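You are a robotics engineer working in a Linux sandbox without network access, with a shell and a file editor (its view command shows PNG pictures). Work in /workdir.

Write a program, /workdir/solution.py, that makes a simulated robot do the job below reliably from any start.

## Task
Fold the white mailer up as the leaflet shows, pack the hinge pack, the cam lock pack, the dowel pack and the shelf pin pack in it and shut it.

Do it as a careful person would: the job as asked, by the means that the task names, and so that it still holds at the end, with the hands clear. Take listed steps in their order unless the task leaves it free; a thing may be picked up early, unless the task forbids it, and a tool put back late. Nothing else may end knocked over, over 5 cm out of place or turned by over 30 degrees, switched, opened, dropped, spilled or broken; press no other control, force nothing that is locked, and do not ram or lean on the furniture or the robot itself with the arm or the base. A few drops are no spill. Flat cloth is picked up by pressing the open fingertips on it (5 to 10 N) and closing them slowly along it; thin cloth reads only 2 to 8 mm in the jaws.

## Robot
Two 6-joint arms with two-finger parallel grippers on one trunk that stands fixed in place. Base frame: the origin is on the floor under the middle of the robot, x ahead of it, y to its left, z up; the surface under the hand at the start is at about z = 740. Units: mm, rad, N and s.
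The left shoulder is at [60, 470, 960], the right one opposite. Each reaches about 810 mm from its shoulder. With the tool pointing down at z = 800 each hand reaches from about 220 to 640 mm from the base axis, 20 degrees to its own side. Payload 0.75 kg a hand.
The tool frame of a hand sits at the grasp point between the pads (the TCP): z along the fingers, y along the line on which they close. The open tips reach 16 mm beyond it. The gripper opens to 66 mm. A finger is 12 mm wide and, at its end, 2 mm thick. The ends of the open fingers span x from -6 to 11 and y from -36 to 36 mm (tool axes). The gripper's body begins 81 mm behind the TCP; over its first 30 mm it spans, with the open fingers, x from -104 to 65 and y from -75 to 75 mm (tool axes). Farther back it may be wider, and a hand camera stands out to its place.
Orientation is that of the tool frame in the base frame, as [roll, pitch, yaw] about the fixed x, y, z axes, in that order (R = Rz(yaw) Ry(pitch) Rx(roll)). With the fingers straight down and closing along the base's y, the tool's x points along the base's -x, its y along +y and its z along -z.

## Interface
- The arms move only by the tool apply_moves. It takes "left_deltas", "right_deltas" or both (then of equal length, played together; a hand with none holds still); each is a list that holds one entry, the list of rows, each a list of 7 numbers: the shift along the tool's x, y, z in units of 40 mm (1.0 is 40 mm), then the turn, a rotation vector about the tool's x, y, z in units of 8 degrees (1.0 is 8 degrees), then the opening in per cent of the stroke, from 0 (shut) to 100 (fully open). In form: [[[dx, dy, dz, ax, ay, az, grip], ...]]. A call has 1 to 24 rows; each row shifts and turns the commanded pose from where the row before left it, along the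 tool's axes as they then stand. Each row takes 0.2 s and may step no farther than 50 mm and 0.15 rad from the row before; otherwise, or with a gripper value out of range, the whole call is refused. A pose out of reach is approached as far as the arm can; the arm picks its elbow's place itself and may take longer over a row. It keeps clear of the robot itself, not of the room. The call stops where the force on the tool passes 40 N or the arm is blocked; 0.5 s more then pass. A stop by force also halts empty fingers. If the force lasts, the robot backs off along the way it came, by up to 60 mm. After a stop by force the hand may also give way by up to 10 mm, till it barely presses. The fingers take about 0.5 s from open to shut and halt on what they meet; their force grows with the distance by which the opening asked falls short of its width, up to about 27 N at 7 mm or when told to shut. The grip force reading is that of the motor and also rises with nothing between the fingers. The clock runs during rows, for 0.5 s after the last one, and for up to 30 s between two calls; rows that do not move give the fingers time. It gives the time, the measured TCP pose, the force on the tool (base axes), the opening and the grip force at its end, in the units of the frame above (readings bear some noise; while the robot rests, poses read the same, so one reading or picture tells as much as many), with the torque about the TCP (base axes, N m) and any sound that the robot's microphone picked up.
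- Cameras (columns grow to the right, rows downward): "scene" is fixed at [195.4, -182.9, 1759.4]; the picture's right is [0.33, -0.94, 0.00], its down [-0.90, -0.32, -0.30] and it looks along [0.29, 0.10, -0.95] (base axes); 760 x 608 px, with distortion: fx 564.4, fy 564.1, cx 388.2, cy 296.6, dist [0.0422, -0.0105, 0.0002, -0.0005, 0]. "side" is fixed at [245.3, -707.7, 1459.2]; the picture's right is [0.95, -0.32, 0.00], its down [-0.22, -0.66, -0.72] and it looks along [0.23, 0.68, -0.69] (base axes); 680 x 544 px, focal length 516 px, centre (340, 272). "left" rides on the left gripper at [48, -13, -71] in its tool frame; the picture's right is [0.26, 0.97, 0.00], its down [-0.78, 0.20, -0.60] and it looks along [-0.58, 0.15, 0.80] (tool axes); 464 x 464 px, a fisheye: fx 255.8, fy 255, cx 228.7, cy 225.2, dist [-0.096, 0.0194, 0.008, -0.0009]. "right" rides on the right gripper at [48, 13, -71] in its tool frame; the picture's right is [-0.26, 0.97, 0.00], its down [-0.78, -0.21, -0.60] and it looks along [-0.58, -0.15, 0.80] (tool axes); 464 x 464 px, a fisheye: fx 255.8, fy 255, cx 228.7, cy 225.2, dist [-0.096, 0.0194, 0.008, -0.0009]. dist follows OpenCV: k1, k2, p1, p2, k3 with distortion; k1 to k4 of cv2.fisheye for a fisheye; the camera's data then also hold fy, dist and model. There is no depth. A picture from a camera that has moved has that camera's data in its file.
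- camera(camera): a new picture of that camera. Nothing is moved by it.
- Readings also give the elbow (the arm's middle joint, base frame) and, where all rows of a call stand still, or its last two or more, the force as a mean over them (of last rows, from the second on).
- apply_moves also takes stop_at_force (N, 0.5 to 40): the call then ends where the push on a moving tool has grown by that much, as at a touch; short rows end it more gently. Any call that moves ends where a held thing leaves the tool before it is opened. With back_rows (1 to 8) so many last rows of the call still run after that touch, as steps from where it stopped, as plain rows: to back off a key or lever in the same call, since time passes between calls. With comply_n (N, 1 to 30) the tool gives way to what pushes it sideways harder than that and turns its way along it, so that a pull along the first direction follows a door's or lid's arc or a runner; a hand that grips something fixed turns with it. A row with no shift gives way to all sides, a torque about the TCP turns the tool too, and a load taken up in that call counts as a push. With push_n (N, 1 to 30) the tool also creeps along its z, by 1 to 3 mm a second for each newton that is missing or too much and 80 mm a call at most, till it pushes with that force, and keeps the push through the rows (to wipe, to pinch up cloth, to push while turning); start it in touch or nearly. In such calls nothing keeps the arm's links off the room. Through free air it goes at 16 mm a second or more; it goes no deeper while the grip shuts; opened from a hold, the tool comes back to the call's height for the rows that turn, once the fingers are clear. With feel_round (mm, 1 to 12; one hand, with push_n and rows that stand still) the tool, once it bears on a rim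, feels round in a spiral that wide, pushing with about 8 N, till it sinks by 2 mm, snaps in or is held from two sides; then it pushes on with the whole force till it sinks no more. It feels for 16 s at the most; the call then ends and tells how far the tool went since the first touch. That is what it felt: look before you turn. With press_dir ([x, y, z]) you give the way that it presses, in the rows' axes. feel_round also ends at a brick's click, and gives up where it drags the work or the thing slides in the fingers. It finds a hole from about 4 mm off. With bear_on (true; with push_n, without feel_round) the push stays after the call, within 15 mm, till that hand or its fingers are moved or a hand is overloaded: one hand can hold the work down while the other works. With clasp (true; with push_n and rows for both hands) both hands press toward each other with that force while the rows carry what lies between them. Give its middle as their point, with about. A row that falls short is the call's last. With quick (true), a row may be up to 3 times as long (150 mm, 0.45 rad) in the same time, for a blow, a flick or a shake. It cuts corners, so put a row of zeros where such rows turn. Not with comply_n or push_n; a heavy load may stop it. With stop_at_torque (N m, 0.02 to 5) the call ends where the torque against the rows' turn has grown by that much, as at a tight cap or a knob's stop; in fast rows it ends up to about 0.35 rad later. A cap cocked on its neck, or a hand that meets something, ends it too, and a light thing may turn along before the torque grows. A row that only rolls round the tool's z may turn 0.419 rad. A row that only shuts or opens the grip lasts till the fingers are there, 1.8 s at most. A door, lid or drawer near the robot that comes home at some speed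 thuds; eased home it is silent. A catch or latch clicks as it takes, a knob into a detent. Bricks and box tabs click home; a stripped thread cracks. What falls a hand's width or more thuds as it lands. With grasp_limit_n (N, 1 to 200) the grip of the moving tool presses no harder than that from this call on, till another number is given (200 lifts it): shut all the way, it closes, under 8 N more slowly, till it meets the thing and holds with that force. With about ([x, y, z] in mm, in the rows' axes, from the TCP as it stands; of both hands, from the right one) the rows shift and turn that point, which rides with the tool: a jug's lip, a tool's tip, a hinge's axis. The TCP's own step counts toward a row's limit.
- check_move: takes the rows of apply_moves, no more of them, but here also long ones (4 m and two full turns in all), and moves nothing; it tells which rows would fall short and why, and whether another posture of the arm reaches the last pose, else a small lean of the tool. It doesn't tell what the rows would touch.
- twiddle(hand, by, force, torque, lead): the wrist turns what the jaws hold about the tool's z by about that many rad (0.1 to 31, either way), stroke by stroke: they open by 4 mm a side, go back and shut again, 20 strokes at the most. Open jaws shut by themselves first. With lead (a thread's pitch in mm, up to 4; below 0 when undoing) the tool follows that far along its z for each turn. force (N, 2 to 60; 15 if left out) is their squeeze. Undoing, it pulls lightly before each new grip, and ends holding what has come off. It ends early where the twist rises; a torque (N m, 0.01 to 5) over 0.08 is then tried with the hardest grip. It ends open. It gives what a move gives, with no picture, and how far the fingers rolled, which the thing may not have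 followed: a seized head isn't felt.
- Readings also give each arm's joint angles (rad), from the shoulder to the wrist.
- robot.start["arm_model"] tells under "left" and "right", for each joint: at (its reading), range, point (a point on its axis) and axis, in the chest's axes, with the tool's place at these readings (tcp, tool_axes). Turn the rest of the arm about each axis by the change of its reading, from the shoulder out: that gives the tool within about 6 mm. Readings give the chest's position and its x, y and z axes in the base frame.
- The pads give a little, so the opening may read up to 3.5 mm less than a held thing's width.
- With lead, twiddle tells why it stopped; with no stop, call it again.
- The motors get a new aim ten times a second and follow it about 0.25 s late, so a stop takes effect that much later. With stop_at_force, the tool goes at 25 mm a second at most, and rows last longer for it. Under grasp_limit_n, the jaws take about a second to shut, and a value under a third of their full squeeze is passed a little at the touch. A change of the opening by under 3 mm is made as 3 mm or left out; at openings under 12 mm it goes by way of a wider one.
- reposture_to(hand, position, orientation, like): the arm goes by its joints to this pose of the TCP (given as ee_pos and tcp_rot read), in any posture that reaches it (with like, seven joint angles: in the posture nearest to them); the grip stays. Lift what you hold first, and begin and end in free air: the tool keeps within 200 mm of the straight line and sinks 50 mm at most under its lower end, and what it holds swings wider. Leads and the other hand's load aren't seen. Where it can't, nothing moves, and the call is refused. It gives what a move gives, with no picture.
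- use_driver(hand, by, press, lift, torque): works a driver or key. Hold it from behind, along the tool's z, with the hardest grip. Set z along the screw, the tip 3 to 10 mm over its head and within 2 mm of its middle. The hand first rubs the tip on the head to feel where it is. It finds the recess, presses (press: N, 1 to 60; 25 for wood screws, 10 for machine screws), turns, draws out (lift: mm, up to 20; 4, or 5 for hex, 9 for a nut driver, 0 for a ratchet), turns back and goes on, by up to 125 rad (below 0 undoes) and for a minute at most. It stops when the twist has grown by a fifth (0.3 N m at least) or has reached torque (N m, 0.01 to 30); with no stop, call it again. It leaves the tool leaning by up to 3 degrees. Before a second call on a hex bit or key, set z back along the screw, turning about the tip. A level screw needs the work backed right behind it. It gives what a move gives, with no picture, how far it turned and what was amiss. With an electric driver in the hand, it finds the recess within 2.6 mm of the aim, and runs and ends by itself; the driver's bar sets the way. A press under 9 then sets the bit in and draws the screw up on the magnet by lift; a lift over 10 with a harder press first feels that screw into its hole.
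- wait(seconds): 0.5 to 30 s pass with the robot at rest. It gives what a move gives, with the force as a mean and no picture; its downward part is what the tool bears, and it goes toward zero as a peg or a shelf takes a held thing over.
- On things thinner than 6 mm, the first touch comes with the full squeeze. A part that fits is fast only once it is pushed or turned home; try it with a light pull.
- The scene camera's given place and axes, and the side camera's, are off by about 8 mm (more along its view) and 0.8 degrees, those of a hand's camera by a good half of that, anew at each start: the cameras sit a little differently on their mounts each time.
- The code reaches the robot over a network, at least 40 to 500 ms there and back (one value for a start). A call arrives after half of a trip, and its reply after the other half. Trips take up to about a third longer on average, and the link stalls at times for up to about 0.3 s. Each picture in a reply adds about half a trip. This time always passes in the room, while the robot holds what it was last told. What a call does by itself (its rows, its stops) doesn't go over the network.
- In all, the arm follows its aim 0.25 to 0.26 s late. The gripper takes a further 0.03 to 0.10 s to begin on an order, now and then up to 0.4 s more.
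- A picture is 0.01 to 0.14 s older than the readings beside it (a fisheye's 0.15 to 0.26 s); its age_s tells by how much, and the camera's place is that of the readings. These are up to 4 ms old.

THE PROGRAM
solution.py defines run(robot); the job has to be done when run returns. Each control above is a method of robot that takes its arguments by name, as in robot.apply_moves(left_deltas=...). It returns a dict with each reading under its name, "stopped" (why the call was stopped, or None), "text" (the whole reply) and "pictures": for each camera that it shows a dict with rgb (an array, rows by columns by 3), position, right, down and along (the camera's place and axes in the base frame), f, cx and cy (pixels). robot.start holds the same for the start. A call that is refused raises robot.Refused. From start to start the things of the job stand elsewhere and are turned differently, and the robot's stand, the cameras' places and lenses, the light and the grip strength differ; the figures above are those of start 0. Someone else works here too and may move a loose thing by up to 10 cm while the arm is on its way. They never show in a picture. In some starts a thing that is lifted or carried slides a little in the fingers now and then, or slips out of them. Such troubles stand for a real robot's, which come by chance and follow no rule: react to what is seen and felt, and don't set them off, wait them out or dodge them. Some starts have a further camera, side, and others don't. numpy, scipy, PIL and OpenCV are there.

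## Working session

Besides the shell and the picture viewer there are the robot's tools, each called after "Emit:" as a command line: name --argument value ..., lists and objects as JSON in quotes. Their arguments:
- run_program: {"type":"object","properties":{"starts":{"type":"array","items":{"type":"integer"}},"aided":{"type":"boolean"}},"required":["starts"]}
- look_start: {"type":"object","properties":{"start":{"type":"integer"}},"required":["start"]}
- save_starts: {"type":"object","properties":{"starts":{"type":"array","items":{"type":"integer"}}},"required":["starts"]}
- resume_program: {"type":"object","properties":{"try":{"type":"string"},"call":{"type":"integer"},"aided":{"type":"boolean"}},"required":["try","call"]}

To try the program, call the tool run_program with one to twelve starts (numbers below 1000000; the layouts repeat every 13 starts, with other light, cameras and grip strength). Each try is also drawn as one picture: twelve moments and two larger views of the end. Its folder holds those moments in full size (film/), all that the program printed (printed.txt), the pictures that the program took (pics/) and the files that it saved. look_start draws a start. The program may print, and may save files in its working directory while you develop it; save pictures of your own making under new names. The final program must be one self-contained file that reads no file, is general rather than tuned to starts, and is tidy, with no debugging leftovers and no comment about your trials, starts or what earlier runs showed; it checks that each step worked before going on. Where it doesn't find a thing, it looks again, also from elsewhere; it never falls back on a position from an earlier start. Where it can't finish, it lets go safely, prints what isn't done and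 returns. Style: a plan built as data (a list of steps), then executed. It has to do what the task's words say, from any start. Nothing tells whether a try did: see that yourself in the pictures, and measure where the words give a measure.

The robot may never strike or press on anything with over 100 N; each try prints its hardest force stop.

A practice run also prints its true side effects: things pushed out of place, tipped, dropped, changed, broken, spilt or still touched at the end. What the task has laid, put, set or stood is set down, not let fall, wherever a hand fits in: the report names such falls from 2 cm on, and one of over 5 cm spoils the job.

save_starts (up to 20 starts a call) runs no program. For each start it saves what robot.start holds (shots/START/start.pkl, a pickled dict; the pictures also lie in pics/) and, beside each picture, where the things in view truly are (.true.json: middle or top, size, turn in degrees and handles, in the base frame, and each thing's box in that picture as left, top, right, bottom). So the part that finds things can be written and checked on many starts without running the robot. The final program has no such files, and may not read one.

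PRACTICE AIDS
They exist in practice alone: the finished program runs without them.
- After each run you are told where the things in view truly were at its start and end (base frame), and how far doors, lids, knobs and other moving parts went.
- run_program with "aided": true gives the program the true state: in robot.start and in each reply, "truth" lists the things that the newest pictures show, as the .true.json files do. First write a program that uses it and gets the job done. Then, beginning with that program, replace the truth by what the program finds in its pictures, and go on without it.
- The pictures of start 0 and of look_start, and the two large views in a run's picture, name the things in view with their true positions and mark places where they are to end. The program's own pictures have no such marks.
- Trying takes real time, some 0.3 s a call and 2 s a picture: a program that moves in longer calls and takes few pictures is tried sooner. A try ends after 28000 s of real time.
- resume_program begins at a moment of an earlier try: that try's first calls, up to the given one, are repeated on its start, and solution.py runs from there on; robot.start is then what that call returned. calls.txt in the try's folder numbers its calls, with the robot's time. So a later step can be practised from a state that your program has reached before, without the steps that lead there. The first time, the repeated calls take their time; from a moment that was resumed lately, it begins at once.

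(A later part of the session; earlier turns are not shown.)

```bash
cd /workdir/dev; cat cam.py mailer.py vision.py
```

```text
# ---------------------------------------------------------------- cameras
class View:
    """A picture with the pose and lens of its camera. clear is 0 where the camera only ever sees its own hand."""

    def __init__(self, picture, pose=None, clear=None):
        self.rgb = picture['rgb']
        self.clear = np.ones(self.rgb.shape[:2], np.float32) if clear is None else clear
        self.focal = np.array([picture['f'], picture.get('fy', picture['f'])], float)
        self.centre = np.array([picture['cx'], picture['cy']], float)
        self.fisheye = picture.get('model') == 'fisheye'
        self.dist = np.array(picture.get('dist', np.zeros(5)), float)
        if pose is None:
            u, _, vt = np.linalg.svd(np.column_stack([picture['right'], picture['down'], picture['along']]))
            pose = np.array(picture['position'], float), u @ vt
        self.p, self.R = pose

    def project(self, points, pose=None):
        p, R = pose or (self.p, self.R)
        c = (np.asarray(points, float) - p) @ R
        k = self.dist
        if self.fisheye:
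            r = np.maximum(np.hypot(c[..., 0], c[..., 1]), 1e-9)
            t = np.minimum(np.arctan2(r, c[..., 2]), 1.6)
            t2 = t * t
            xy = c[..., :2] * (t * (1 + t2 * (k[0] + t2 * (k[1] + t2 * (k[2] + t2 * k[3])))) / r)[..., None]
        else:
            x, y = c[..., 0] / c[..., 2], c[..., 1] / c[..., 2]
            r2 = x * x + y * y
            g = 1 + r2 * (k[0] + r2 * (k[1] + r2 * k[4]))
            xy = np.stack([x * g + 2 * k[2] * x * y + k[3] * (r2 + 2 * x * x),
                           y * g + k[2] * (r2 + 2 * y * y) + 2 * k[3] * x * y], -1)
        return xy * self.focal + self.centre

    def rays(self, pixels):
        xy = ((np.asarray(pixels, float) - self.centre) / self.focal).reshape(-1, 1, 2)
        if self.fisheye:
            xy = cv2.fisheye.undistortPoints(xy, np.eye(3), self.dist)
        else:
            xy = cv2.undistortPoints(xy, np.eye(3), self.dist)
        d = np.column_stack([xy.reshape(-1, 2), np.ones(len(xy))]) @ self.R.T
        return d / np.linalg.norm(d, axis=1, keepdims=True)

    def on_plane(self, pixels, z):
        d = self.rays(pixels)
        return self.p + d * ((z - self.p[2]) / d[:, 2:])


def pixels_at(image, uv):
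    flat = uv.reshape(-1, uv.shape[-2], 2).astype(np.float32)
    if not flat.size:
        return np.zeros(uv.shape[:-1] + image.shape[2:])
    return cv2.remap(image, flat[..., 0], flat[..., 1], cv2.INTER_LINEAR).reshape(uv.shape[:-1] + image.shape[2:])


def clear_of_hand(views):
    """What is dark in all of a hand camera's pictures is the hand itself."""
    light = np.max([cv2.blur(view.rgb.max(2), (3, 3)) / np.percentile(view.rgb.max(2), 70) for view in views], 0)
    hand = cv2.morphologyEx((light < 0.45).astype(np.uint8), cv2.MORPH_CLOSE, np.ones((9, 9), np.uint8))
    return 1 - cv2.dilate(hand, np.ones((11, 11), np.uint8)).astype(np.float32)

# ---------------------------------------------------------------- the mailer
# Blank coordinates: origin in the middle of the bottom, x to the right, y toward the lid, z up
# from the card's middle plane. Only the right half is listed; the left one is its mirror image.

TABLE = 740.0
CARD = 2.8
HALF_OUTLINE = np.array([
    (0, -104.5), (5.5, -106), (9.3, -110), (10.5, -115), (95, -115), (95, -113.5), (122, -111),
    (147, -97.5), (147, -62), (144, -59.5), (147, -57.5), (157.5, -57.5), (157.5, -54), (221, -50.5),
    (221, 50.5), (157.5, 54), (157.5, 57.5), (147, 57.5), (144, 59.5), (147, 62), (147, 97.5),
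    (122, 111), (97, 113.5), (97, 119), (108, 125), (122, 141), (137, 166), (137, 201), (88, 218.5),
    (88, 225), (82.5, 225), (82.5, 255), (80, 266), (71, 274.5), (60, 277), (0, 277)], float)
SLOTS = [np.array([(88.7, y - 11.7), (88.7, y + 11.7), (93.3, y + 11.7), (93.3, y - 11.7), (88.7, y - 11.7)])
         for y in (-30, 30)]


def mirrored(half):
    return list(half) + [(-x, y) for x, y in half[::-1]]


def make_panels():
    """name: (parent, point on the crease, direction away from the crease, corners)."""
    panels = {
        'bottom': (None, (0, 0), (0, 1), mirrored([(98.2, -56.6), (98.2, 56.6)])),
        'front': ('bottom', (0, -56.6), (0, -1), mirrored([(95, -115), (95, -56.6)])),
        'back': ('bottom', (0, 56.6), (0, 1), mirrored([(95, 56.6), (95, 115.3)])),
        'lid': ('back', (0, 115.3), (0, 1), mirrored([(87.5, 115.3), (87.5, 225.5)])),
        'flap': ('lid', (0, 225.5), (0, 1), mirrored([(82.5, 225.5), (82.5, 255), (80, 266), (71, 274.5), (60, 277)])),
    }
    for side, s in (('left', -1), ('right', 1)):
        for name, parent, x, corners in (
                ('front ear', 'front', 95, [(95, -113.5), (122, -111), (147, -97.5), (147, -62), (144, -59.5), (95, -58.5)]),
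                ('back ear', 'back', 95, [(95, 58.5), (144, 59.5), (147, 62), (147, 97.5), (122, 111), (95, 113.5)]),
                ('outer', 'bottom', 98.2, [(98.2, -57.5), (157.5, -57.5), (157.5, 57.5), (98.2, 57.5)]),
                ('top', side + ' outer', 157.5, [(157.5, -54), (164.4, -53.6), (164.4, 53.6), (157.5, 54)]),
                ('inner', side + ' top', 164.4, [(164.4, -53.6), (221, -50.5), (221, 50.5), (164.4, 53.6)]),
                ('wing', 'lid', 87.5, [(87.5, 117), (97, 119), (108, 125), (122, 141), (137, 166), (137, 201), (87.5, 218.5)])):
            panels[side + ' ' + name] = (parent, (s * x, 0), (s, 0), [(s * u, v) for u, v in corners[::s]])
    return panels


PANELS = make_panels()


class Mailer:
    """Where the mailer lies and how far each crease is folded (degrees)."""

    def __init__(self, x, y, yaw, folds=None):
        self.x, self.y, self.yaw = x, y, yaw
        self.folds = {**dict.fromkeys(PANELS, 0.0), **(folds or {})}

    def folded(self, folds):
        return Mailer(self.x, self.y, self.yaw, {**self.folds, **folds})

    def lies_at(self, other, mm, degrees):
        return np.hypot(self.x - other.x, self.y - other.y) <= mm and abs(self.yaw - other.yaw) <= np.radians(degrees)

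    def frames(self):
        """For each panel, the shift and turn that take blank coordinates on it to the room."""
        frames = {'bottom': (np.array([self.x, self.y, TABLE + CARD / 2]), rz(self.yaw))}
        for panel, (parent, (u, v), (du, dv), _) in list(PANELS.items())[1:]:
            p, R = frames[parent]
            turn, crease = rexp(np.radians(self.folds[panel]) * np.array([dv, -du, 0.0])), np.array([u, v, 0.0])
            frames[panel] = p + R @ (crease - turn @ crease), R @ turn
        return frames

    def frame(self, panel='bottom'):
        return self.frames()[panel]

    def at(self, point, panel='bottom'):
        p, R = self.frame(panel)
        return p + np.asarray(point, float) @ R.T

    def along(self, direction, panel='bottom'):
        return np.asarray(direction, float) @ self.frame(panel)[1].T


def outline_samples(step=5.0):
    """Points along the flat blank's cut edges, with their outward normals."""
    points, normals = [], []
    for line in [HALF_OUTLINE] + SLOTS:
        for a, b in zip(line[:-1], line[1:]):
            length = np.linalg.norm(b - a)
            if length < 5:
                continue
            t = (b - a) / length
            for u in np.linspace(0, length, max(1, int((length - 3) / step)) + 2)[1:-1]:
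                for s in (1, -1):
                    points.append([s * (a[0] + t[0] * u), a[1] + t[1] * u, CARD / 2])
                    normals.append([s * t[1], -t[0], 0])
    return np.array(points), np.array(normals)

# ---------------------------------------------------------------- seeing the flat blank and the fingers
FINGER_EDGES = np.array([(7.8, 0.5, 16.4), (-2.1, 0.05, 15.6), (19, 25.5, -39), (-26.5, 6.9, -52.5)])
POSE_SCALE = np.array([1, 1, 1, 0.005, 0.005, 0.005])


def card_images(view):
    """How white each pixel is (1 for lit card), and where no part of the robot is in the way."""
    smooth = cv2.GaussianBlur(view.rgb.astype(np.float32), (0, 0), 0.7)
    white = 0.6 * smooth[..., 2] + 0.4 * smooth[..., 1]
    level = np.percentile(white, 97)
    dark = cv2.morphologyEx((smooth.max(2) < 0.36 * level).astype(np.uint8), cv2.MORPH_OPEN, np.ones((7, 7), np.uint8))
    return white / level, 1 - cv2.dilate(dark, np.ones((7, 7), np.uint8)).astype(np.float32)


def find_edges(view, pose, image, clear, points, tangents, inside, reach, contrast=0.05):
    """Searches across each model edge for the steepest fall in the image, seen from inside."""
    uv = view.project(points, pose)
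    t = view.project(points + 0.5 * tangents, pose) - uv
    t /= np.linalg.norm(t, axis=1, keepdims=True) + 1e-9
    n = np.column_stack([t[:, 1], -t[:, 0]])
    n *= np.where(np.sum(n * (uv - view.project(inside, pose)), 1) < 0, -1, 1)[:, None]
    s = np.arange(-reach - 1, reach + 1.01, 0.5)
    line = uv[:, None] + n[:, None] * s[None, :, None]
    profile = sum(pixels_at(image, line + k * t[:, None]) for k in (-1, 0, 1)) / 3
    free = pixels_at(clear, line) > 0.99
    fall = (profile[:, :-2] - profile[:, 2:]) * (free[:, :-2] & free[:, 2:])
    k = np.clip(np.argmax(fall * (1 - 0.3 * (s[1:-1] / (reach + 1)) ** 2), 1), 1, fall.shape[1] - 2)
    a, b, c = (fall[np.arange(len(k)), k + j] for j in (-1, 0, 1))
    offset = s[k + 1] + 0.25 * np.clip((a - c) / np.minimum(a - 2 * b + c, -1e-6), -2, 2)
    found = (b > contrast) & (a > 0) & (c > 0) & (b >= a) & (b >= c) & free[:, len(s) // 2]
    return uv + n * offset[:, None], n, found


def fit_camera(view, pose, image, clear, points, tangents, inside, reaches, leash=None):
    """Moves a camera's pose till known edges lie on the picture's. Gives pose, information, inliers."""
    first = pose
    for reach in reaches:
        target, n, found = find_edges(view, pose, image, clear, points, tangents, inside, reach)
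        if found.sum() < 15:
            return pose, np.zeros((6, 6)), 0

        def misfit(x):
            p, R = nudged(pose, x)
            gaps = np.sum((view.project(points[found], (p, R)) - target[found]) * n[found], 1)
            return np.r_[gaps, 0 * x if leash is None else np.r_[p - first[0], rlog(R @ first[1].T)] * leash]

        fit = least_squares(misfit, np.zeros(6), loss='cauchy', f_scale=reach / 4, x_scale=POSE_SCALE)
        pose = nudged(pose, fit.x)
    return pose, fit.jac[:-6].T @ fit.jac[:-6], int(np.sum(np.abs(fit.fun[:-6]) < 0.7))


def camera_from_blank(view, mailer, search):
    """The true pose of a camera, from its picture of the flat blank. search: degrees to try."""
    white, clear = card_images(view)
    points, normals = outline_samples()
    points, normals = mailer.at(points), mailer.along(normals)
    pose = view.p, view.R
    for step, count in ((2.0, int(search / 2)), (0.7, 2 if search else 0)):
        angles = np.radians(step * np.arange(-count, count + 1))
        pairs = np.stack([points - 3 * step * normals, points + 3 * step * normals])[:, ::2]
        pivot = pose[0] + pose[1] @ [0, -15, 80]
        turns = Rot.from_rotvec(np.stack(np.meshgrid(angles, angles, angles), -1).reshape(-1, 3)).as_matrix()
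        poses = [(pivot + turn @ (pose[0] - pivot), turn @ pose[1]) for turn in turns]

        def contrast(candidate):
            uv = view.project(pairs, candidate)
            inner, outer = pixels_at(white, uv)
            return np.sum(np.clip(inner - outer, -0.2, 0.2) * pixels_at(clear, uv).min(0))

        pose = max(poses, key=contrast)
    return fit_camera(view, pose, white, clear, points, np.cross(UP, normals), points - normals, (10, 7, 4, 3, 2))


def camera_from_fingers(view, mount, opening):
    """The true pose of a hand camera in its tool frame, from the outline of the open fingers."""
    near, far, back, root = FINGER_EDGES
    points, tangents, inside = [], [], []
    for s in (1, -1):
        flip, shift = np.array([1, s, 1]), np.array([0, opening / 2, 0])
        for a, b, parts in ((near, far, (0.25, 0.5, 0.75)), (near, back, np.linspace(0.06, 0.7, 10)),
                            (far, root, np.linspace(0.06, 0.8, 10))):
            for u in parts:
                points.append((a + u * (b - a) + shift) * flip)
                tangents.append(unit(b - a) * flip)
                inside.append((FINGER_EDGES.mean(0) + shift) * flip)
    grey = cv2.GaussianBlur(view.rgb.astype(np.float32).mean(2), (0, 0), 0.7)
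    darkness = -np.minimum(grey / np.percentile(grey, 90), 0.62)
    pose = mount
    for image, reaches in ((darkness, (28, 20, 12, 6)), (-grey / np.percentile(grey, 90), (3, 2))):
        pose, information, count = fit_camera(view, pose, image, np.ones_like(grey), np.array(points), np.array(tangents),
                                              np.array(inside), reaches, 0.15 / np.array([4, 4, 4, 0.006, 0.006, 0.006]))
    return pose, information, count


def find_blank(view):
    """Searches a picture for the flat blank. Gives the mailer and the share of its outline seen."""
    white, clear = card_images(view)
    mm = 4.0
    grid = np.stack(np.meshgrid(np.arange(-200, 1100, mm), np.arange(-800, 800, mm), [TABLE + CARD], indexing='ij'), -1)[:, :, 0]
    white, clear = pixels_at(white, view.project(grid)), pixels_at(clear, view.project(grid)) > 0.99
    points, normals = outline_samples(8.0)
    best = (-np.inf, None)
    xs, ys = np.meshgrid(np.arange(200, 600, mm), np.arange(-300, 300, mm), indexing='ij')
    i0, j0 = np.rint((np.array([200, -300]) - grid[0, 0, :2]) / mm).astype(int)
    for yaw in np.radians(np.arange(-180, 180, 3.0)):
        inner, outer = (np.rint((points + d * normals) @ rz(yaw).T / mm).astype(int) for d in (-7, 7))
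        score = np.zeros(xs.shape, np.float32)
        for a, b in zip(inner, outer):
            wa, wb = (np.s_[i0 + c[0]:i0 + c[0] + xs.shape[0], j0 + c[1]:j0 + c[1] + xs.shape[1]] for c in (a, b))
            score += np.clip(white[wa] - white[wb], -0.15, 0.15) * (clear[wa] & clear[wb])
        k = np.unravel_index(np.argmax(score), score.shape)
        if score[k] > best[0]:
            best = score[k], Mailer(xs[k], ys[k], yaw)
    return best[1], best[0] / (0.15 * len(points))
```

```bash
cd /workdir/dev; cat track.py packs.py motion.py
```

```text
# ---------------------------------------------------------------- following the mailer as it is folded
PANEL_NAMES = list(PANELS)
RIM_STEP = 6.0
LEAST_CLARITY = 0.36
FOLD_RANGES = {'front': (0, 110), 'back': (0, 100), 'lid': (-14, 94), 'flap': (0, 124), 'ear': (-40, 110), 'wing': (-8, 128),
               'outer': (0, 92), 'top': (0, 92), 'inner': (0, 92)}


def panel_map():
    """The blank drawn at two pixels a millimetre: the number of the panel at each, or -1."""
    image = np.full((1200, 1200), -1, np.int16)
    for number, (*_, corners) in enumerate(PANELS.values()):
        cv2.fillPoly(image, [np.rint(np.array(corners) * 2 + 600).astype(np.int32)], number)
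    return image


PANEL_MAP = panel_map()


def panel_at(points):
    return PANEL_MAP[tuple(np.clip(points[..., k] * 2 + 600.5, 0, 1199).astype(int) for k in (1, 0))]


def panel_rims():
    """Points round each panel, on both faces and on the fluted cut edge between them:
    place, outward direction, the panel, and the panel that hinges there or -1."""
    rims = []
    lines = [corners + corners[:1] for *_, corners in PANELS.values()] + [slot[::-s] * (s, 1) for slot in SLOTS for s in (1, -1)]
    for number, line in enumerate(lines):
        number *= number < len(PANELS)
        for a, b in zip(np.array(line[:-1], float), np.array(line[1:], float)):
            count = int(np.linalg.norm(b - a) / RIM_STEP + 0.2)
            for u in (np.arange(count) + 0.5) / count:
                point, outward = np.append(a + u * (b - a), 0), np.cross(np.append(unit(b - a), 0), UP)
                parent, child = sorted((number, panel_at(point + outward)))
                hinge = child if parent >= 0 and PANEL_NAMES[parent] == PANELS[PANEL_NAMES[child]][0] else -1
                rims += [(point + face * CARD / 2 * UP, outward, number, hinge) for face in (1, -1, 0)
                         if face or hinge < 0 and abs(outward[1]) > 0.6]
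    return [np.array(column) for column in zip(*rims)]


RIM, RIM_OUT, RIM_PANEL, RIM_HINGE = panel_rims()
FLUTED = RIM[:, 2] == 0


def rims_of(mailer):
    """The rim points in the room with their tangents, and the panels' frames."""
    p, R = (np.array(part) for part in zip(*mailer.frames().values()))
    turn = R[RIM_PANEL]
    return p[RIM_PANEL] + np.einsum('nij,nj->ni', turn, RIM), np.einsum('nij,nj->ni', turn, np.cross(UP, RIM_OUT)), p, R


class Edges:
    """The edges in a picture, each by how clearly it stands out from those beside it."""

    def __init__(self, view):
        self.view = view
        log = np.log(cv2.GaussianBlur(view.rgb.astype(np.float32), (0, 0), 0.8) + 30)
        gx, gy = (cv2.Sobel(log, cv2.CV_32F, *order) / 8 for order in ((1, 0), (0, 1)))
        tensor = np.stack([gx * gx, 2 * gx * gy, gy * gy], -1).mean(2)
        tensor /= cv2.dilate(tensor[..., 0] + tensor[..., 2], np.ones((5, 5)))[..., None] + 0.018 ** 2
        grain = cv2.cornerMinEigenVal(np.log(cv2.GaussianBlur(view.rgb[..., 0].astype(np.float32), (0, 0), 0.6) + 30), 3)
        flutes = np.clip(np.sqrt(np.abs(grain)) / 0.07 - 0.25, 0, 1.3)
        images = np.dstack([tensor, 3 * (flutes - cv2.GaussianBlur(flutes, (0, 0), 4))])
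        self.images = {blur: cv2.GaussianBlur(images, (0, 0), blur) * max(blur, 1) for blur in (0.5, 1.5)}

    def strength(self, uv, normals, fluted, blur=0.5):
        """A rim shows as a change across it, cut flutes as a row of dashes."""
        x, y, (xx, xy, yy, flutes) = normals[..., 0], normals[..., 1], np.moveaxis(pixels_at(self.images[blur], uv), -1, 0)
        across = xx * x * x + xy * x * y + yy * y * y
        return np.where(fluted, flutes, across - 0.5 * (xx + yy - across))

    def project(self, points, tangents):
        """Pixels, normals and pixels a millimetre (one at the most) of points on lines."""
        uv = self.view.project(points)
        along = self.view.project(points + tangents) - uv
        length = np.linalg.norm(along, axis=1) + 1e-9
        return uv, along[:, ::-1] * (1, -1) / length[:, None], np.minimum(length, 1.0)

    def in_sight(self, mailer, rims):
        """Which rim points the camera sees, their pixels, the normals there, and how much each counts."""
        points, tangents, p, R = rims
        eye = np.einsum('kij,ki->kj', R, self.view.p - p)
        sight = eye[RIM_PANEL] - RIM
        facing, thickness = sight[:, 2] * RIM[:, 2] > 0, np.sum(sight * RIM_OUT, 1) * CARD * self.view.focal[0] / np.sum(sight ** 2, 1)
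        bent = np.abs(list(mailer.folds.values()))[RIM_HINGE] > 25
        seen = np.flatnonzero(np.where(RIM_HINGE < 0, facing | (thickness > 0.8), facing & bent))
        inner = points[seen] - 2 * np.einsum('nij,nj->ni', R[RIM_PANEL[seen]], RIM_OUT[seen])
        local, numbers = (inner - p[:, None]) @ R, np.arange(len(p))[:, None]
        share = local[..., 2] / (local[..., 2] - eye[:, 2:])
        crossing = panel_at(local + share[..., None] * (eye[:, None] - local))
        seen = seen[~np.any((share > 0) & (share < 1) & (crossing == numbers) & (RIM_PANEL[seen] != numbers), 0)]
        seen = seen[pixels_at(self.view.clear, self.view.project(points[seen])) > 0.99]
        uv, normals, weights = self.project(points[seen], tangents[seen])
        for kind in (FLUTED[seen], ~FLUTED[seen]):
            crowd = np.exp(-cdist(uv[kind], uv[kind], 'sqeuclidean').astype(np.float32).clip(0, 200) / 12) @ weights[kind]
            weights[kind] /= np.maximum(crowd, 1)
        return seen, uv, normals, weights


def match(pictures, mailer, blur=0.5, par=0.2):
    """By how much the edges at the mailer's rims are stronger than par, and how many of them are in sight."""
    rims, total, count = rims_of(mailer), 0.0, 1e-9
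    for edges in pictures:
        seen, uv, normals, weights = edges.in_sight(mailer, rims)
        total, count = total + weights @ (edges.strength(uv, normals, FLUTED[seen], blur) - par), count + weights.sum()
    return total, count


def search_pose(pictures, mailer, doubtful, reach, degrees):
    """Tries the mailer at all places and turns within reach. Gives the best three that lie well apart."""
    rims, middle, turns = rims_of(mailer), mailer.at((0, 0, 0)), np.radians(np.arange(-degrees, degrees + 1, 2.0))
    sure = np.all(rims[0] == rims_of(mailer.folded(dict.fromkeys(doubtful, 200.0)))[0], 1)
    shifts = np.stack(np.meshgrid(*[np.arange(-reach, reach + 1, 3.0)] * 2, [0.0]), -1).reshape(-1, 1, 3)
    scores, found = np.zeros((len(turns), len(shifts))), []
    for edges in pictures:
        seen, _, _, weights = edges.in_sight(mailer, rims)
        seen, weights = seen[sure[seen]][::2], weights[sure[seen]][::2]
        for score, turn in zip(scores, turns):
            points = middle + (rims[0][seen] - middle) @ rz(turn).T
            normals = edges.project(points, rims[1][seen] @ rz(turn).T)[1]
            score += edges.strength(edges.view.project(points + shifts), normals, FLUTED[seen], 1.5) @ weights
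    for _ in range(3):
        turn, shift = np.unravel_index(np.argmax(scores), scores.shape)
        found.append(Mailer(*(middle + shifts[shift, 0])[:2], mailer.yaw + turns[turn], mailer.folds))
        scores[:, np.linalg.norm(shifts - shifts[shift], axis=2)[:, 0] < 7] = -np.inf
    return found


def refine(pictures, mailer, expected, spreads, widths):
    """Draws the rims onto the nearby edges by moving the mailer and those folds that have a spread (degrees)."""
    names, offsets = list(spreads), np.arange(-9, 9.1, 0.5)
    leash = np.r_[1e-4, 1e-4, 1e-4, [spreads[name] ** -2.0 for name in names], [4.0] * 3 * len(pictures)]
    size = 3 + len(names)

    def moved(x):
        return Mailer(mailer.x + x[0], mailer.y + x[1], mailer.yaw + np.radians(x[2]), mailer.folds).folded(
            {name: mailer.folds[name] + change for name, change in zip(names, x[3:])})

    for width in widths:
        rims, slopes, profiles = rims_of(mailer), [], []
        changes = np.array([rims_of(moved(0.1 * x))[0] for x in np.eye(size)])
        for k, edges in enumerate(pictures):
            seen, uv, normals, weights = edges.in_sight(mailer, rims)
            view, slope = edges.view, np.zeros((len(leash), len(seen)))
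            slope[:size] = np.sum((view.project(changes[:, seen]) - uv) * normals, -1) / 0.1
            for axis in range(3 * view.fisheye):
                turned = view.p, rexp(np.radians(0.1) * np.eye(3)[axis]) @ view.R
                slope[size + 3 * k + axis] = np.sum((view.project(rims[0][seen], turned) - uv) * normals, -1) / 0.1
            slopes.append(slope.T)
            profiles.append(weights[:, None] * np.maximum(edges.strength(
                uv[:, None] + offsets[:, None] * normals[:, None], normals[:, None], FLUTED[seen, None]), 0) ** 2)
        slopes, profiles, x = np.vstack(slopes), np.vstack(profiles), np.zeros(len(leash))
        home = np.r_[0, 0, 0, [expected.folds[name] - mailer.folds[name] for name in names], [0] * 3 * len(pictures)]
        for _ in range(12):
            pulls = 0.1 * profiles * np.exp(-0.5 * ((offsets - (slopes @ x)[:, None]) / width) ** 2) / width ** 2
            x = np.linalg.solve(slopes.T * pulls.sum(1) @ slopes + np.diag(leash), slopes.T @ (pulls @ offsets) + leash * home)
        mailer = moved(x)
    return mailer


def follow_mailer(views, before, hopes, reach=21.0, degrees=8.0):
    """The mailer as the pictures show it, and how strong the edges at its rims are on average.
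    hopes: for the folds that may have changed, the angles that they should have now."""
    pictures, expected = [Edges(view) for view in views], before.folded(hopes)
    spreads = {name: 30.0 if name in hopes else 3.0 for name, fold in expected.folds.items() if fold or name in hopes}

    def merit(mailer, blur=0.5):
        surprise = sum(min(abs(mailer.folds[name] - hope) / 15, 1) for name, hope in hopes.items())
        return match(pictures, mailer, blur)[0] - 3 * surprise

    def scan(mailer, blur):
        for name in sorted(hopes, key=PANEL_NAMES.index):
            low, high = FOLD_RANGES[name.split()[-1]]
            tries = [mailer.folded({name: fold}) for fold in np.arange(low, high + 1, 2.0 if name in ('back', 'lid') else 4.0)]
            mailer = max([mailer] + tries, key=lambda shape: merit(shape, blur))
        return mailer

    places = search_pose(pictures[:1] if reach > 50 else pictures, expected, hopes, reach, degrees)
    starts = [expected, before, places[0].folded(before.folds)] + [scan(mailer, 1.5) for mailer in places]
    best = max((refine(pictures, mailer, expected, spreads, (2.0, 1.2)) for mailer in starts), key=merit)
    best = refine(pictures, scan(best, 0.5), expected, spreads, (1.2, 0.8))
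    total, count = match(pictures, best, par=0.0)
    return best, total / count

# ---------------------------------------------------------------- finding the packs
# name: length, width and height, and how the carton's colour (log red/green, log green/blue) differs from the table's.
PACKS = {'hinge pack': ((76.0, 45.0, 22.0), (-0.42, -0.49)), 'dowel pack': ((68.0, 38.0, 18.0), (0.09, 0.5)),
         'cam lock pack': ((64.0, 40.0, 18.0), (0.54, -0.03)), 'shelf pin pack': ((55.0, 36.0, 17.0), (-0.47, 0.18))}
WORKTOP = (170.0, 760.0), (-620.0, 620.0)
Pack = namedtuple('Pack', 'x y yaw level score', defaults=(0.0, 1.0))


def pack_images(view, name):
    """How much each pixel has of the carton's colour, and how much of its label's white."""
    log = np.log(cv2.GaussianBlur(view.rgb.astype(np.float32), (0, 0), 0.7) + 12)
    chroma, light = -np.diff(log, axis=2), log[..., 2]
    table = (np.linalg.norm(chroma - (0.12, 0.15), axis=2) < 0.14) & (log[..., 0] > np.log(80))
    if table.mean() < 0.01:
        table[:] = True
    colour = np.array(PACKS[name][1], np.float32)
    offset = chroma - np.median(chroma[table], 0)
    share = offset @ colour / (colour @ colour) - 0.8 * np.abs(offset @ (colour[::-1] * (1, -1))) / (colour @ colour)
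    floor = 0.36 if colour.sum() < -0.5 else 0.12
    tint = np.clip((share - floor) / 0.45, 0, 1).astype(np.float32)
    return tint, np.clip((light - np.median(light[table])) / 0.45, 0, 1) * (1 - tint)


def pack_scores(view, images, name, poses, level):
    """How well a carton with a white label, at each of these poses, explains the picture."""
    length, width, height = PACKS[name][0]
    along = np.linspace(-0.85, 0.85, 7)
    normals = np.repeat([(1.0, 0), (-1, 0), (0, 1), (0, -1)], len(along), 0)
    edge = (normals + np.abs(normals[:, ::-1]) * np.tile(along, 4)[:, None]) * (length / 2, width / 2)
    turn = np.exp(1j * poses[:, 2:])
    edge, normals = (poses[:, :1] + 1j * poses[:, 1:2]) + turn * (edge @ (1, 1j)), turn * (normals @ (1, 1j))
    facing = ((view.p[0] + 1j * view.p[1] - edge) / normals).real > 0

    def seen(image, outward, rise):
        flat = edge + outward * normals
        points = np.stack([flat.real, flat.imag, np.broadcast_to(TABLE + level + rise * height, flat.shape)], -1)
        return pixels_at(image, view.project(points)).mean(1)

    tint, white = images
    return (0.5 * seen(tint, -1.6, 1.0) + 0.5 * seen(tint, -1.0, 1 - 0.75 * facing) - 0.8 * seen(tint, 3.0, 1.0 - facing)
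            + 0.3 * seen(white, -5.5, 1.0) - 0.4 * seen(tint, -5.5, 1.0) - 0.2 * seen(white, 3.0, 1.0 - facing))


def find_pack(view, name, levels=(0.0,)):
    """The best match for a pack in a picture, lying at one of these heights above the table, or None."""
    images = pack_images(view, name)
    count, _, stats, middles = cv2.connectedComponentsWithStats(cv2.dilate((images[0] > 0.4).astype(np.uint8), np.ones((5, 5))))
    best = None
    for k in 1 + np.argsort(-stats[1:, cv2.CC_STAT_AREA])[:8]:
        for level in levels:
            x, y, _ = view.on_plane(middles[k:k + 1], TABLE + level + 12)[0]
            if not (WORKTOP[0][0] < x < WORKTOP[0][1] and WORKTOP[1][0] < y < WORKTOP[1][1]):
                continue
            pose = np.array([x, y, 0.0])
            for step, turn, counts in ((4.0, 12.0, (6, 6, 7)), (1.5, 4.0, (3, 3, 3)), (0.5, 1.0, (2, 2, 3))):
                grid = np.stack(np.meshgrid(*[np.arange(-n, n + 1) for n in counts]), -1).reshape(-1, 3)
                poses = pose + grid * (step, step, np.radians(turn))
                scores = pack_scores(view, images, name, poses, level)
                pose = poses[np.argmax(scores)]
            if best is None or scores.max() > best.score:
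                best = Pack(*pose, level, scores.max())
    return best if best and best.score > 0.3 else None
# ---------------------------------------------------------------- moving
TIP = np.array([2.8, 0.0, 16.0])
STIFFNESS = np.array([75.0, 250, 220, 25, 85, 15])
FRICTION = np.array([0.15, 0.95, 0.75, 0.04, 0.12, 0.06])
SOFTNESS = np.array([[0, 2.5, 2.6, 8, 14, 0], [3.5, 10.5, 7.7, 3.5, 2.5, 5.5]]).T / 1000
SOFTNESS_SPREAD = np.array([[1, 1, 1, 6, 8, 1], [1, 2.5, 2, 2, 1, 3]]).T / 1000

# A way point: the middle of the finger ends, the tool's axes, the opening in mm, mm per row to get there,
# and the force with which the fingers push on what they touch there.
Way = namedtuple('Way', 'p R grip pace push', defaults=(None, 30.0, (0.0, 0.0, 0.0)))


def backed(way, distance, pace=30.0):
    """The same pose, drawn back along the fingers."""
    return Way(way.p - distance * way.R[:, 2], way.R, way.grip, pace)


def lifted(way, height, pace=30.0):
    return Way(way.p + height * UP, way.R, way.grip, pace)


def parked(hand):
    return Way(np.array([290.0, -480 * SIDE[hand], 985.0]), DOWN, 66.0, 40.0)


class Arm:
    """One arm, with what has been learnt about the errors of its readings and the softness of its joints."""

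    def __init__(self, hand, start):
        self.hand = hand
        tool, view = pose_of(start, hand), View(start['pictures'][hand])
        self.given_mount = tool[1].T @ (view.p - tool[0]), tool[1].T @ view.R
        self.errors, self.clear = np.zeros(18), None
        self.command = tool
        self.reading = self.aim = joints_of(start, hand)
        self.drag, self.trim, self.push = np.zeros(6), np.zeros(6), np.zeros(3)
        self.softness, self.rests = SOFTNESS.copy(), []
        self.grip, self.lost = 66.0, True

    def tool(self, q, errors=None):
        e = self.errors if errors is None else errors
        p, R = fk(self.hand, q + e[:6])
        lean, base = rexp(e[9:12]), shoulder(self.hand)
        return lean @ (p - base) + base + e[6:9], lean @ R

    def mount(self, errors=None):
        return nudged(self.given_mount, (self.errors if errors is None else errors)[12:])

    def camera(self, q, errors=None):
        (p, R), (m, M) = self.tool(q, errors), self.mount(errors)
        return p + R @ m, R @ M

    def tip(self, q=None):
        p, R = self.tool(self.reading if q is None else q)
        return Way(p + R @ TIP, R, self.grip)

    def joints(self, p, R):
        lean, base = rexp(self.errors[9:12]), shoulder(self.hand)
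        return ik(self.hand, lean.T @ (p - R @ TIP - base - self.errors[6:9]) + base, lean.T @ R) - self.errors[:6]

    def room(self, p, R):
        """The smallest distance (rad) of any joint from its stop or of the wrist from lying straight."""
        q = self.joints(p, R)
        if np.linalg.norm(self.tip(q).p - p) > 0.5:
            return -1.0
        return min(np.min(q - Q_LOW), np.min(Q_HIGH - q), q[4] - 0.15)

    def learn_softness(self):
        """From a rest in free air: how far each joint sags under load and lags behind its command."""
        self.rests.append((weight_torques(self.hand, self.reading), -self.drag, self.reading - ik(self.hand, *self.command)))
        load, lag, miss = np.transpose(self.rests, (1, 2, 0))
        for j in range(6):
            rows = np.vstack([np.column_stack([load[j], lag[j]]) / 0.002, np.diag(1 / SOFTNESS_SPREAD[j])])
            self.softness[j] = np.linalg.lstsq(rows, np.r_[miss[j] / 0.002, SOFTNESS[j] / SOFTNESS_SPREAD[j]], rcond=None)[0]

    def restart(self):
        """After a stop the command is only known roughly, from where the arm has sagged to."""
        self.command = fk(self.hand, self.reading - self.softness[:, 0] * weight_torques(self.hand, self.reading))
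        self.aim, self.drag, self.push, self.lost = self.reading, np.zeros(6), np.zeros(3), True

    def track(self, ways):
        """Joint angles, opening and push for each row along the way points. The wrist turns as its joints allow."""
        rows, last = [], self.tip(self.aim)._replace(push=self.push)
        for way in ways:
            grip = last.grip if way.grip is None else way.grip
            q0, q1 = self.joints(last.p, last.R), self.joints(way.p, way.R)
            turn = max(np.linalg.norm(rlog(last.R.T @ way.R)), 0.9 * np.max(np.abs(q1 - q0)[3:]))
            count = int(np.ceil(max(np.linalg.norm(way.p - last.p), 300 * turn, 1e-3) / way.pace))
            for u in np.arange(1, count + 1) / count:
                rows.append((self.joints(last.p + u * (way.p - last.p), self.tool(q0 + u * (q1 - q0))[1]), grip,
                             (1 - u) * np.asarray(last.push) + u * np.asarray(way.push)))
            last = way._replace(grip=grip)
        return rows

    def row(self, q, grip, push):
        """The interface's row toward these joint angles, led by as much as weight, friction and push take away."""
        self.drag = np.clip(self.drag + (q - self.aim) / 0.0012, -1, 1)
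        self.aim, self.grip, self.push = q, grip, push
        points, axes, p, R = chain(self.hand, q)
        torques = np.cross(axes, p + R @ TIP - points) @ push / 1000 + FRICTION * self.drag
        slack = np.maximum(self.softness[:, 1] - FRICTION / STIFFNESS, 0)
        lead = (torques / STIFFNESS + slack * np.clip(torques / FRICTION, -1, 1) + self.trim
                - self.softness[:, 0] * weight_torques(self.hand, q))
        p, R = fk(self.hand, np.clip(q + lead, Q_LOW, Q_HIGH))
        p0, R0 = self.command
        shift, turn = R0.T @ (p - p0), rlog(R0.T @ R)
        shift, turn = shift * min(1, 49 / (np.linalg.norm(shift) + 1e-9)), turn * min(1, 0.148 / (np.linalg.norm(turn) + 1e-9))
        self.command = p0 + R0 @ shift, R0 @ rexp(turn)
        return [float(v) for v in (*(shift / 40), *(np.degrees(turn) / 8), np.clip(grip / 0.66, 0, 100))]


class Body:
    """Both arms and the cameras."""

    def __init__(self, robot):
        self.robot, self.reply, self.clicks = robot, robot.start, 0
        self.arms = {hand: Arm(hand, robot.start) for hand in HANDS}
        self.fixed = {name: None for name in ('scene', 'side') if name in robot.start['pictures']}

    def call(self, control, **arguments):
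        """Gives why the call ended early, or None."""
        try:
            self.reply = getattr(self.robot, control)(**arguments)
        except self.robot.Refused as refusal:
            stop = 'refused: %s' % refusal
        else:
            stop = self.reply['stopped'] or ('a pose is out of reach' if 'out of reach' in self.reply['text'] else None)
            self.clicks += sum(line.count('click') for line in self.reply['text'].splitlines() if 'heard' in line)
        for hand, arm in self.arms.items():
            arm.reading = joints_of(self.reply, hand)
            if stop:
                arm.restart()
        return stop

    def reposture(self, hand, way):
        """Goes by the joints, which also makes the commanded pose known."""
        arm = self.arms[hand]
        q = arm.joints(way.p, way.R)
        p, R = fk(hand, q)
        stop = self.call('reposture_to', hand=hand, position=p.tolist(), like=np.insert(q, 2, 0.0).tolist(),
                         orientation=Rot.from_matrix(R).as_euler('xyz').tolist())
        if stop:
            raise Mishap(stop)
        arm.command, arm.aim, arm.drag, arm.lost = (p, R), q, np.zeros(6), False

    def move(self, squeeze=None, sliding=False, **ways):
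        """Takes hands along their way points. With sliding, card that leaves the jaws does not end the move."""
        tracks = {hand: self.arms[hand].track(path) for hand, path in ways.items()}
        options = {} if squeeze is None else {'grasp_limit_n': squeeze}
        while any(tracks.values()):
            rests = {hand: (arm.aim, arm.grip, arm.push) for hand, arm in self.arms.items()}
            count = min(24, max(map(len, tracks.values())))
            chunks = {hand: (track + [track[-1] if track else rests[hand]] * count)[:count] for hand, track in tracks.items()}
            stop = self.call('apply_moves', **options, **{
                hand + '_deltas': [[self.arms[hand].row(*row) for row in chunk]] for hand, chunk in chunks.items()})
            if stop and not (sliding and 'held thing' in stop):
                raise Mishap(stop)
            if stop:
                done = int(re.search(r'row (\d+)|$', self.reply['text']).group(1) or count) - 1
                tracks = {hand: [chunks[hand][done]] * 2 + tracks[hand][done:] if hand in chunks else [rests[hand]] * 2 for hand in HANDS}
            else:
                tracks = {hand: track[count:] for hand, track in tracks.items()}

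    def opening(self, hand):
        return self.reply[hand + '_opening']

    def look(self, camera):
        picture = self.robot.camera(camera=camera)['pictures'][camera]
        if camera in self.arms:
            arm = self.arms[camera]
            return View(picture, arm.camera(arm.reading), arm.clear)
        return View(picture, self.fixed[camera])

    def look_round(self):
        """Pictures of the table: from the fixed cameras, then from ever new places with the hands."""
        self.move(**{hand: [parked(hand)] for hand in HANDS})
        yield from map(self.look, self.fixed)
        for x, y, z in ((330.0, 470.0, 985.0), (460.0, 330.0, 1010.0), (300.0, 260.0, 1010.0)):
            self.move(**{hand: [Way(np.array([x, -y * SIDE[hand], z]), ry(-0.4) @ DOWN, 66.0, 40.0)] * 2 for hand in HANDS})
            yield from map(self.look, HANDS)
```

```bash
cd /workdir/dev; cat calib.py job.py
```

```text
# ---------------------------------------------------------------- calibrating on the flat blank
ARM_SPREAD = np.r_[0.02, 0.02, 0.02, 0.07, 0.07, 0.07, 6, 6, 3, 0.005, 0.005, 0.002, 4, 4, 4.5, 0.006, 0.006, 0.006]
CAMERA_SPREAD = np.r_[8, 8, 12, 0.012, 0.012, 0.012]


def whitener(information, floor):
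    spread = 0.3 ** 2 * np.linalg.inv(information + np.diag(1e-6 / POSE_SCALE ** 2)) + np.diag(np.square(floor))
    return np.linalg.inv(np.linalg.cholesky(spread))


class Calibration:
    """Joins pictures of the blank and of the fingers into the errors of the arms and the cameras."""

    def __init__(self, body, mailer):
        self.body, self.mailer = body, mailer
        self.sightings, self.mounts, self.given = [], [], {}

    def add_blank(self, camera, view, search):
        pose, information, count = camera_from_blank(view, self.mailer, search)
        if count < 90:
            return False
        if camera in self.body.arms:
            q, floor = self.body.arms[camera].reading, [0.3] * 3 + [0.0012] * 3
        else:
            q, floor = None, [0.1] * 3 + [0.0001] * 3
            self.given.setdefault(camera, (view.p, view.R))
        self.sightings.append((camera, q, self.mailer.frame(), pose, whitener(information, floor)))
        return True

    def add_fingers(self, hand, view):
        pose, information, count = camera_from_fingers(view, self.body.arms[hand].mount(), self.body.opening(hand))
        if count >= 30:
            self.mounts.append((hand, pose, whitener(information, [0.5] * 3 + [0.004] * 3)))

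    def solve(self):
        arms, cameras = self.body.arms, list(self.given)

        def unpack(x):
            errors = {hand: x[3 + 18 * i:21 + 18 * i] * ARM_SPREAD for i, hand in enumerate(HANDS)}
            fixed = {c: nudged(self.given[c], x[39 + 6 * i:45 + 6 * i] * CAMERA_SPREAD) for i, c in enumerate(cameras)}
            return Mailer(x[0], x[1], x[2] / 100), errors, fixed

        def misfit(x):
            mailer, errors, fixed = unpack(x)
            p, R = mailer.frame()
            parts = [x[3:]]
            for camera, q, (p0, R0), seen, weight in self.sightings:
                c, C = fixed[camera] if q is None else arms[camera].camera(q, errors[camera])
                parts.append(weight @ pose_gap((p0 + R0 @ R.T @ (c - p), R0 @ R.T @ C), seen))
            for hand, seen, weight in self.mounts:
                parts.append(weight @ pose_gap(arms[hand].mount(errors[hand]), seen))
            return np.concatenate(parts)

        x = np.r_[self.mailer.x, self.mailer.y, self.mailer.yaw * 100, np.zeros(36 + 6 * len(cameras))]
        x = least_squares(misfit, x).x
        fit = least_squares(misfit, x, loss='soft_l1', f_scale=2.0)
        self.mailer, errors, fixed = unpack(fit.x)
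        self.body.fixed.update(fixed)
        for hand in HANDS:
            arms[hand].errors = errors[hand]


def survey_ways(arm, mailer):
    """Poses with very different wrist angles from which the hand camera sees the blank."""
    s, ways = SIDE[arm.hand], []
    middle = mailer.at((0, 50, 0))
    for turn, lean, tilt, distance in ((0.9, 0.35, 0.0, 250), (0.0, 0.15, 0.35, 200), (-0.3, 0.0, 0.2, 130), (0.8, 0.1, -0.4, 170),
                                          (1.9, 0.15, 0.25, 160), (1.7, 0.55, -0.1, 130), (1.1, -0.2, 0.0, 120)):
        R = rz(s * turn) @ ry(-lean) @ rx(s * tilt) @ DOWN
        p = middle - R @ [-0.42, 0, 0.9] * distance
        p[0], p[2] = max(p[0], 260), max(p[2], 850)
        while arm.room(p, R) < 0.1 and np.linalg.norm(p - middle) < 400:
            p = p + 10 * unit(shoulder(arm.hand) + [200, 0, 0] - p)
        if arm.room(p, R) >= 0.1:
            ways.append(Way(p, R, 66.0, 40.0))
    return ways


def calibrate(job):
    """Finds the blank and takes it as a gauge for the arms and the cameras."""
    body = job.body
    body.fixed = dict.fromkeys(body.fixed)
    for hand, arm in body.arms.items():
        arm.errors = np.zeros(18)
        body.reposture(hand, parked(hand))
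    mailer = next((mailer for mailer, share in map(find_blank, body.look_round()) if share > 0.4), None)
    if mailer is None:
        raise Mishap('the flat mailer was not found')
    body.move(**{hand: [parked(hand)] for hand in HANDS})
    calibration = Calibration(body, mailer)
    if not any(calibration.add_blank('scene', body.look('scene'), search) for search in (0, 2)):
        raise Mishap('the scene camera does not show the mailer')
    calibration.solve()
    if 'side' in body.fixed:
        calibration.add_blank('side', body.look('side'), 0)
    for hand, arm in body.arms.items():
        views, sightings = [], 0
        for way in survey_ways(arm, calibration.mailer):
            body.move(**{hand: [way] * 3})
            arm.learn_softness()
            views.append(body.look(hand))
            if len(views) <= 2:
                calibration.add_fingers(hand, views[-1])
            sightings += calibration.add_blank(hand, views[-1], 6 if sightings else 12)
            calibration.solve()
        body.move(**{hand: [parked(hand)]})
        arm.clear = clear_of_hand(views)
        now, clarity = follow_mailer([body.look('scene')], calibration.mailer, {})
        if sightings < 4 or clarity < LEAST_CLARITY or not now.lies_at(calibration.mailer, 2.5, 1.0):
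            raise Mishap('the mailer did not stay in place and in sight')
    job.mailer = calibration.mailer

# ---------------------------------------------------------------- working round the mailer
CHISEL = np.array([(x, y, 0) for x in (-5.0, 5.0) for y in (0.0, 2.0)])
ASKEW, SQUARE = Mailer(350, 0, np.radians(-104)), Mailer(370, 0, np.radians(-90))


class Side:
    """The mailer as one hand sees it: x outward on that hand's side, y toward the lid, z above the table."""

    def __init__(self, mailer, hand):
        self.origin = np.array([mailer.x, mailer.y, TABLE])
        self.axes = rz(mailer.yaw) @ np.diag([SIDE[hand], 1.0, 1.0])

    def way(self, point, wrist, camera, grip=0.0, finger=None, pace=30.0, press=None, force=0.0):
        """Brings the finger ends, or the end of the finger on one side, to a point. With press, it is the
        corner that leads in that direction, and the hand pushes that way with the force."""
        R = aimed(-self.axes @ np.asarray(wrist, float), self.axes @ np.asarray(camera, float))
        p, push = self.origin + self.axes @ np.asarray(point, float), np.zeros(3)
        signs = (1, -1) if finger is None else (np.sign(R[:, 1] @ self.axes @ np.asarray(finger, float)),)
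        if finger is not None:
            p = p - R[:, 1] * signs[0] * grip / 2
        if press is not None:
            direction = self.axes @ unit(press)
            p = p - direction * max(np.max(CHISEL * [1, s, 1] @ R.T @ direction) for s in signs)
            push = force * direction
        return Way(p, R, grip, pace, push)

    def spatula(self, point, elevation, turn, pace=10.0, press=None, force=0.0):
        """The lower finger of the open hand, held flat."""
        wrist = leaning(90 - elevation, heading(turn))
        return self.way(point, wrist, np.cross(wrist, UP), 60.0, -UP, pace, press, force)


def on_panel(panel, folds, x, y, face=-1.0):
    """A point on a panel's outer (-1) or inner (1) face as a hand's side sees it, and the direction into the card."""
    shape = Mailer(0, 0, 0, folds)
    return shape.at((x, y, face * CARD / 2), panel) - TABLE * UP, shape.along(UP, panel)


class Job:
    """What is known of the mailer and the packs, and the moves that all steps share."""

    def __init__(self, robot):
        self.body, self.mailer, self.attempt = Body(robot), None, 0
        self.packs, self.stowed = {}, {}

    def side(self, hand):
        return Side(self.mailer, hand)

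    def fold(self, name):
        return self.mailer.folds[name]

    def go(self, doing, **moves):
        try:
            self.body.move(**moves)
        except Mishap as mishap:
            raise Mishap('%s: %s' % (doing, mishap)) from None

    def follow(self, doing, hand, ways):
        """Goes from way point to way point against an unknown load, making up for what the arm gives."""
        arm = self.body.arms[hand]
        try:
            for way in ways:
                self.go(doing, sliding=True, **{hand: [way]})
                arm.trim = np.clip(arm.trim + 0.7 * (arm.aim - arm.reading), -0.04, 0.04)
        finally:
            arm.trim = np.zeros(6)

    def dwell(self, seconds):
        self.body.call('wait', seconds=seconds)

    def here(self, hand):
        arm = self.body.arms[hand]
        return arm.tip(arm.aim)

    def ready(self, hand):
        """Beside the mailer, where the hand camera sees it."""
        if self.mailer and self.mailer.lies_at(SQUARE, 130, 25):
            way = self.side(hand).way((250, -30, 150), leaning(36, (1, -0.15, 0)), (0.3, -1, 0), None, pace=40)
            if self.body.arms[hand].room(way.p, way.R) > 0.05:
                return way
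        return parked(hand)

    def toward(self, hand, way):
        """The way to a pose; a wrist that has far to turn does so beside the mailer."""
        arm = self.body.arms[hand]
        if np.max(np.abs(arm.joints(way.p, way.R) - arm.aim)[3:]) < 1.3:
            return [way]
        return self.away(hand, self.here(hand))[:1] + [way._replace(p=self.ready(hand).p, pace=40), way]

    def travel(self, hand, way):
        """The way to a pose above the table, over everything that lies on it."""
        now = self.here(hand)
        if np.linalg.norm(now.p - way.p) < 40 and np.linalg.norm(rlog(now.R.T @ way.R)) < 0.6:
            return [way]
        return [lifted(now, max(TABLE + 120 - now.p[2], 0)), lifted(way, max(TABLE + 120 - way.p[2], 0), 40), way]

    def away(self, hand, way):
        ready = self.ready(hand)
        return [ready._replace(R=way.R), ready]

    def hold(self, hand, point, wrist, camera=-BACK, force=20.0, above=10.0, grip=0.0, level=CARD):
        """Pins the card to the table with the finger ends."""
        on, now = self.side(hand).way((*point, level), wrist, camera, grip, pace=5, press=-UP), self.here(hand)
        if np.any(self.body.arms[hand].push):
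            way_in = [now, backed(now, 10, 10), lifted(backed(now, 10), 50), lifted(on, 60)]
        else:
            way_in = self.toward(hand, backed(on, 120, 40))
        self.go('hold', **{hand: way_in + [lifted(on, above), on, on._replace(push=-UP * force / 2), on._replace(push=-UP * force)]})

    def let_go(self, hand):
        on = self.here(hand)
        self.go('let go', **{hand: [on, backed(on, 10, 10), backed(on, 120)] + self.away(hand, on)})

    def retreat(self):
        """Lets go of everything and draws both hands back."""
        for hand in HANDS:
            with suppress(Mishap):
                self.go('let go', squeeze=200, **{hand: [self.here(hand)._replace(grip=min(self.body.opening(hand) + 24, 66.0))] * 3})
        for hand in HANDS:
            on = self.here(hand)
            for way in (backed(on, 20, 10), backed(on, 90), *self.away(hand, on)):
                with suppress(Mishap):
                    self.go('draw back', **{hand: [way]})
            self.body.reposture(hand, self.ready(hand))

    def observe(self, hopes=None):
        """Looks at the mailer from above and from both sides. hopes: the folds that have been worked on. Gives the pictures."""
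        hopes = {**({'lid': self.fold('lid')} if self.fold('back') > 20 else {}), **(hopes or {})}
        for stand, reach, degrees in ((self.ready, 21, 8), (parked, 120, 40), (self.ready, 21, 8)):
            self.go('look', **{hand: [stand(hand)._replace(grip=66.0)] * 3 for hand in HANDS})
            views = [self.body.look(camera) for camera in ('scene',) + HANDS]
            mailer, clarity = follow_mailer(views, self.mailer, hopes, reach, degrees)
            if clarity >= LEAST_CLARITY:
                self.mailer = mailer
                if stand is not parked:
                    break
        else:
            raise Unfinished('the mailer cannot be made out')
        for hand, arm in self.body.arms.items():
            if arm.lost:
                self.body.reposture(hand, self.ready(hand))
        return views
```

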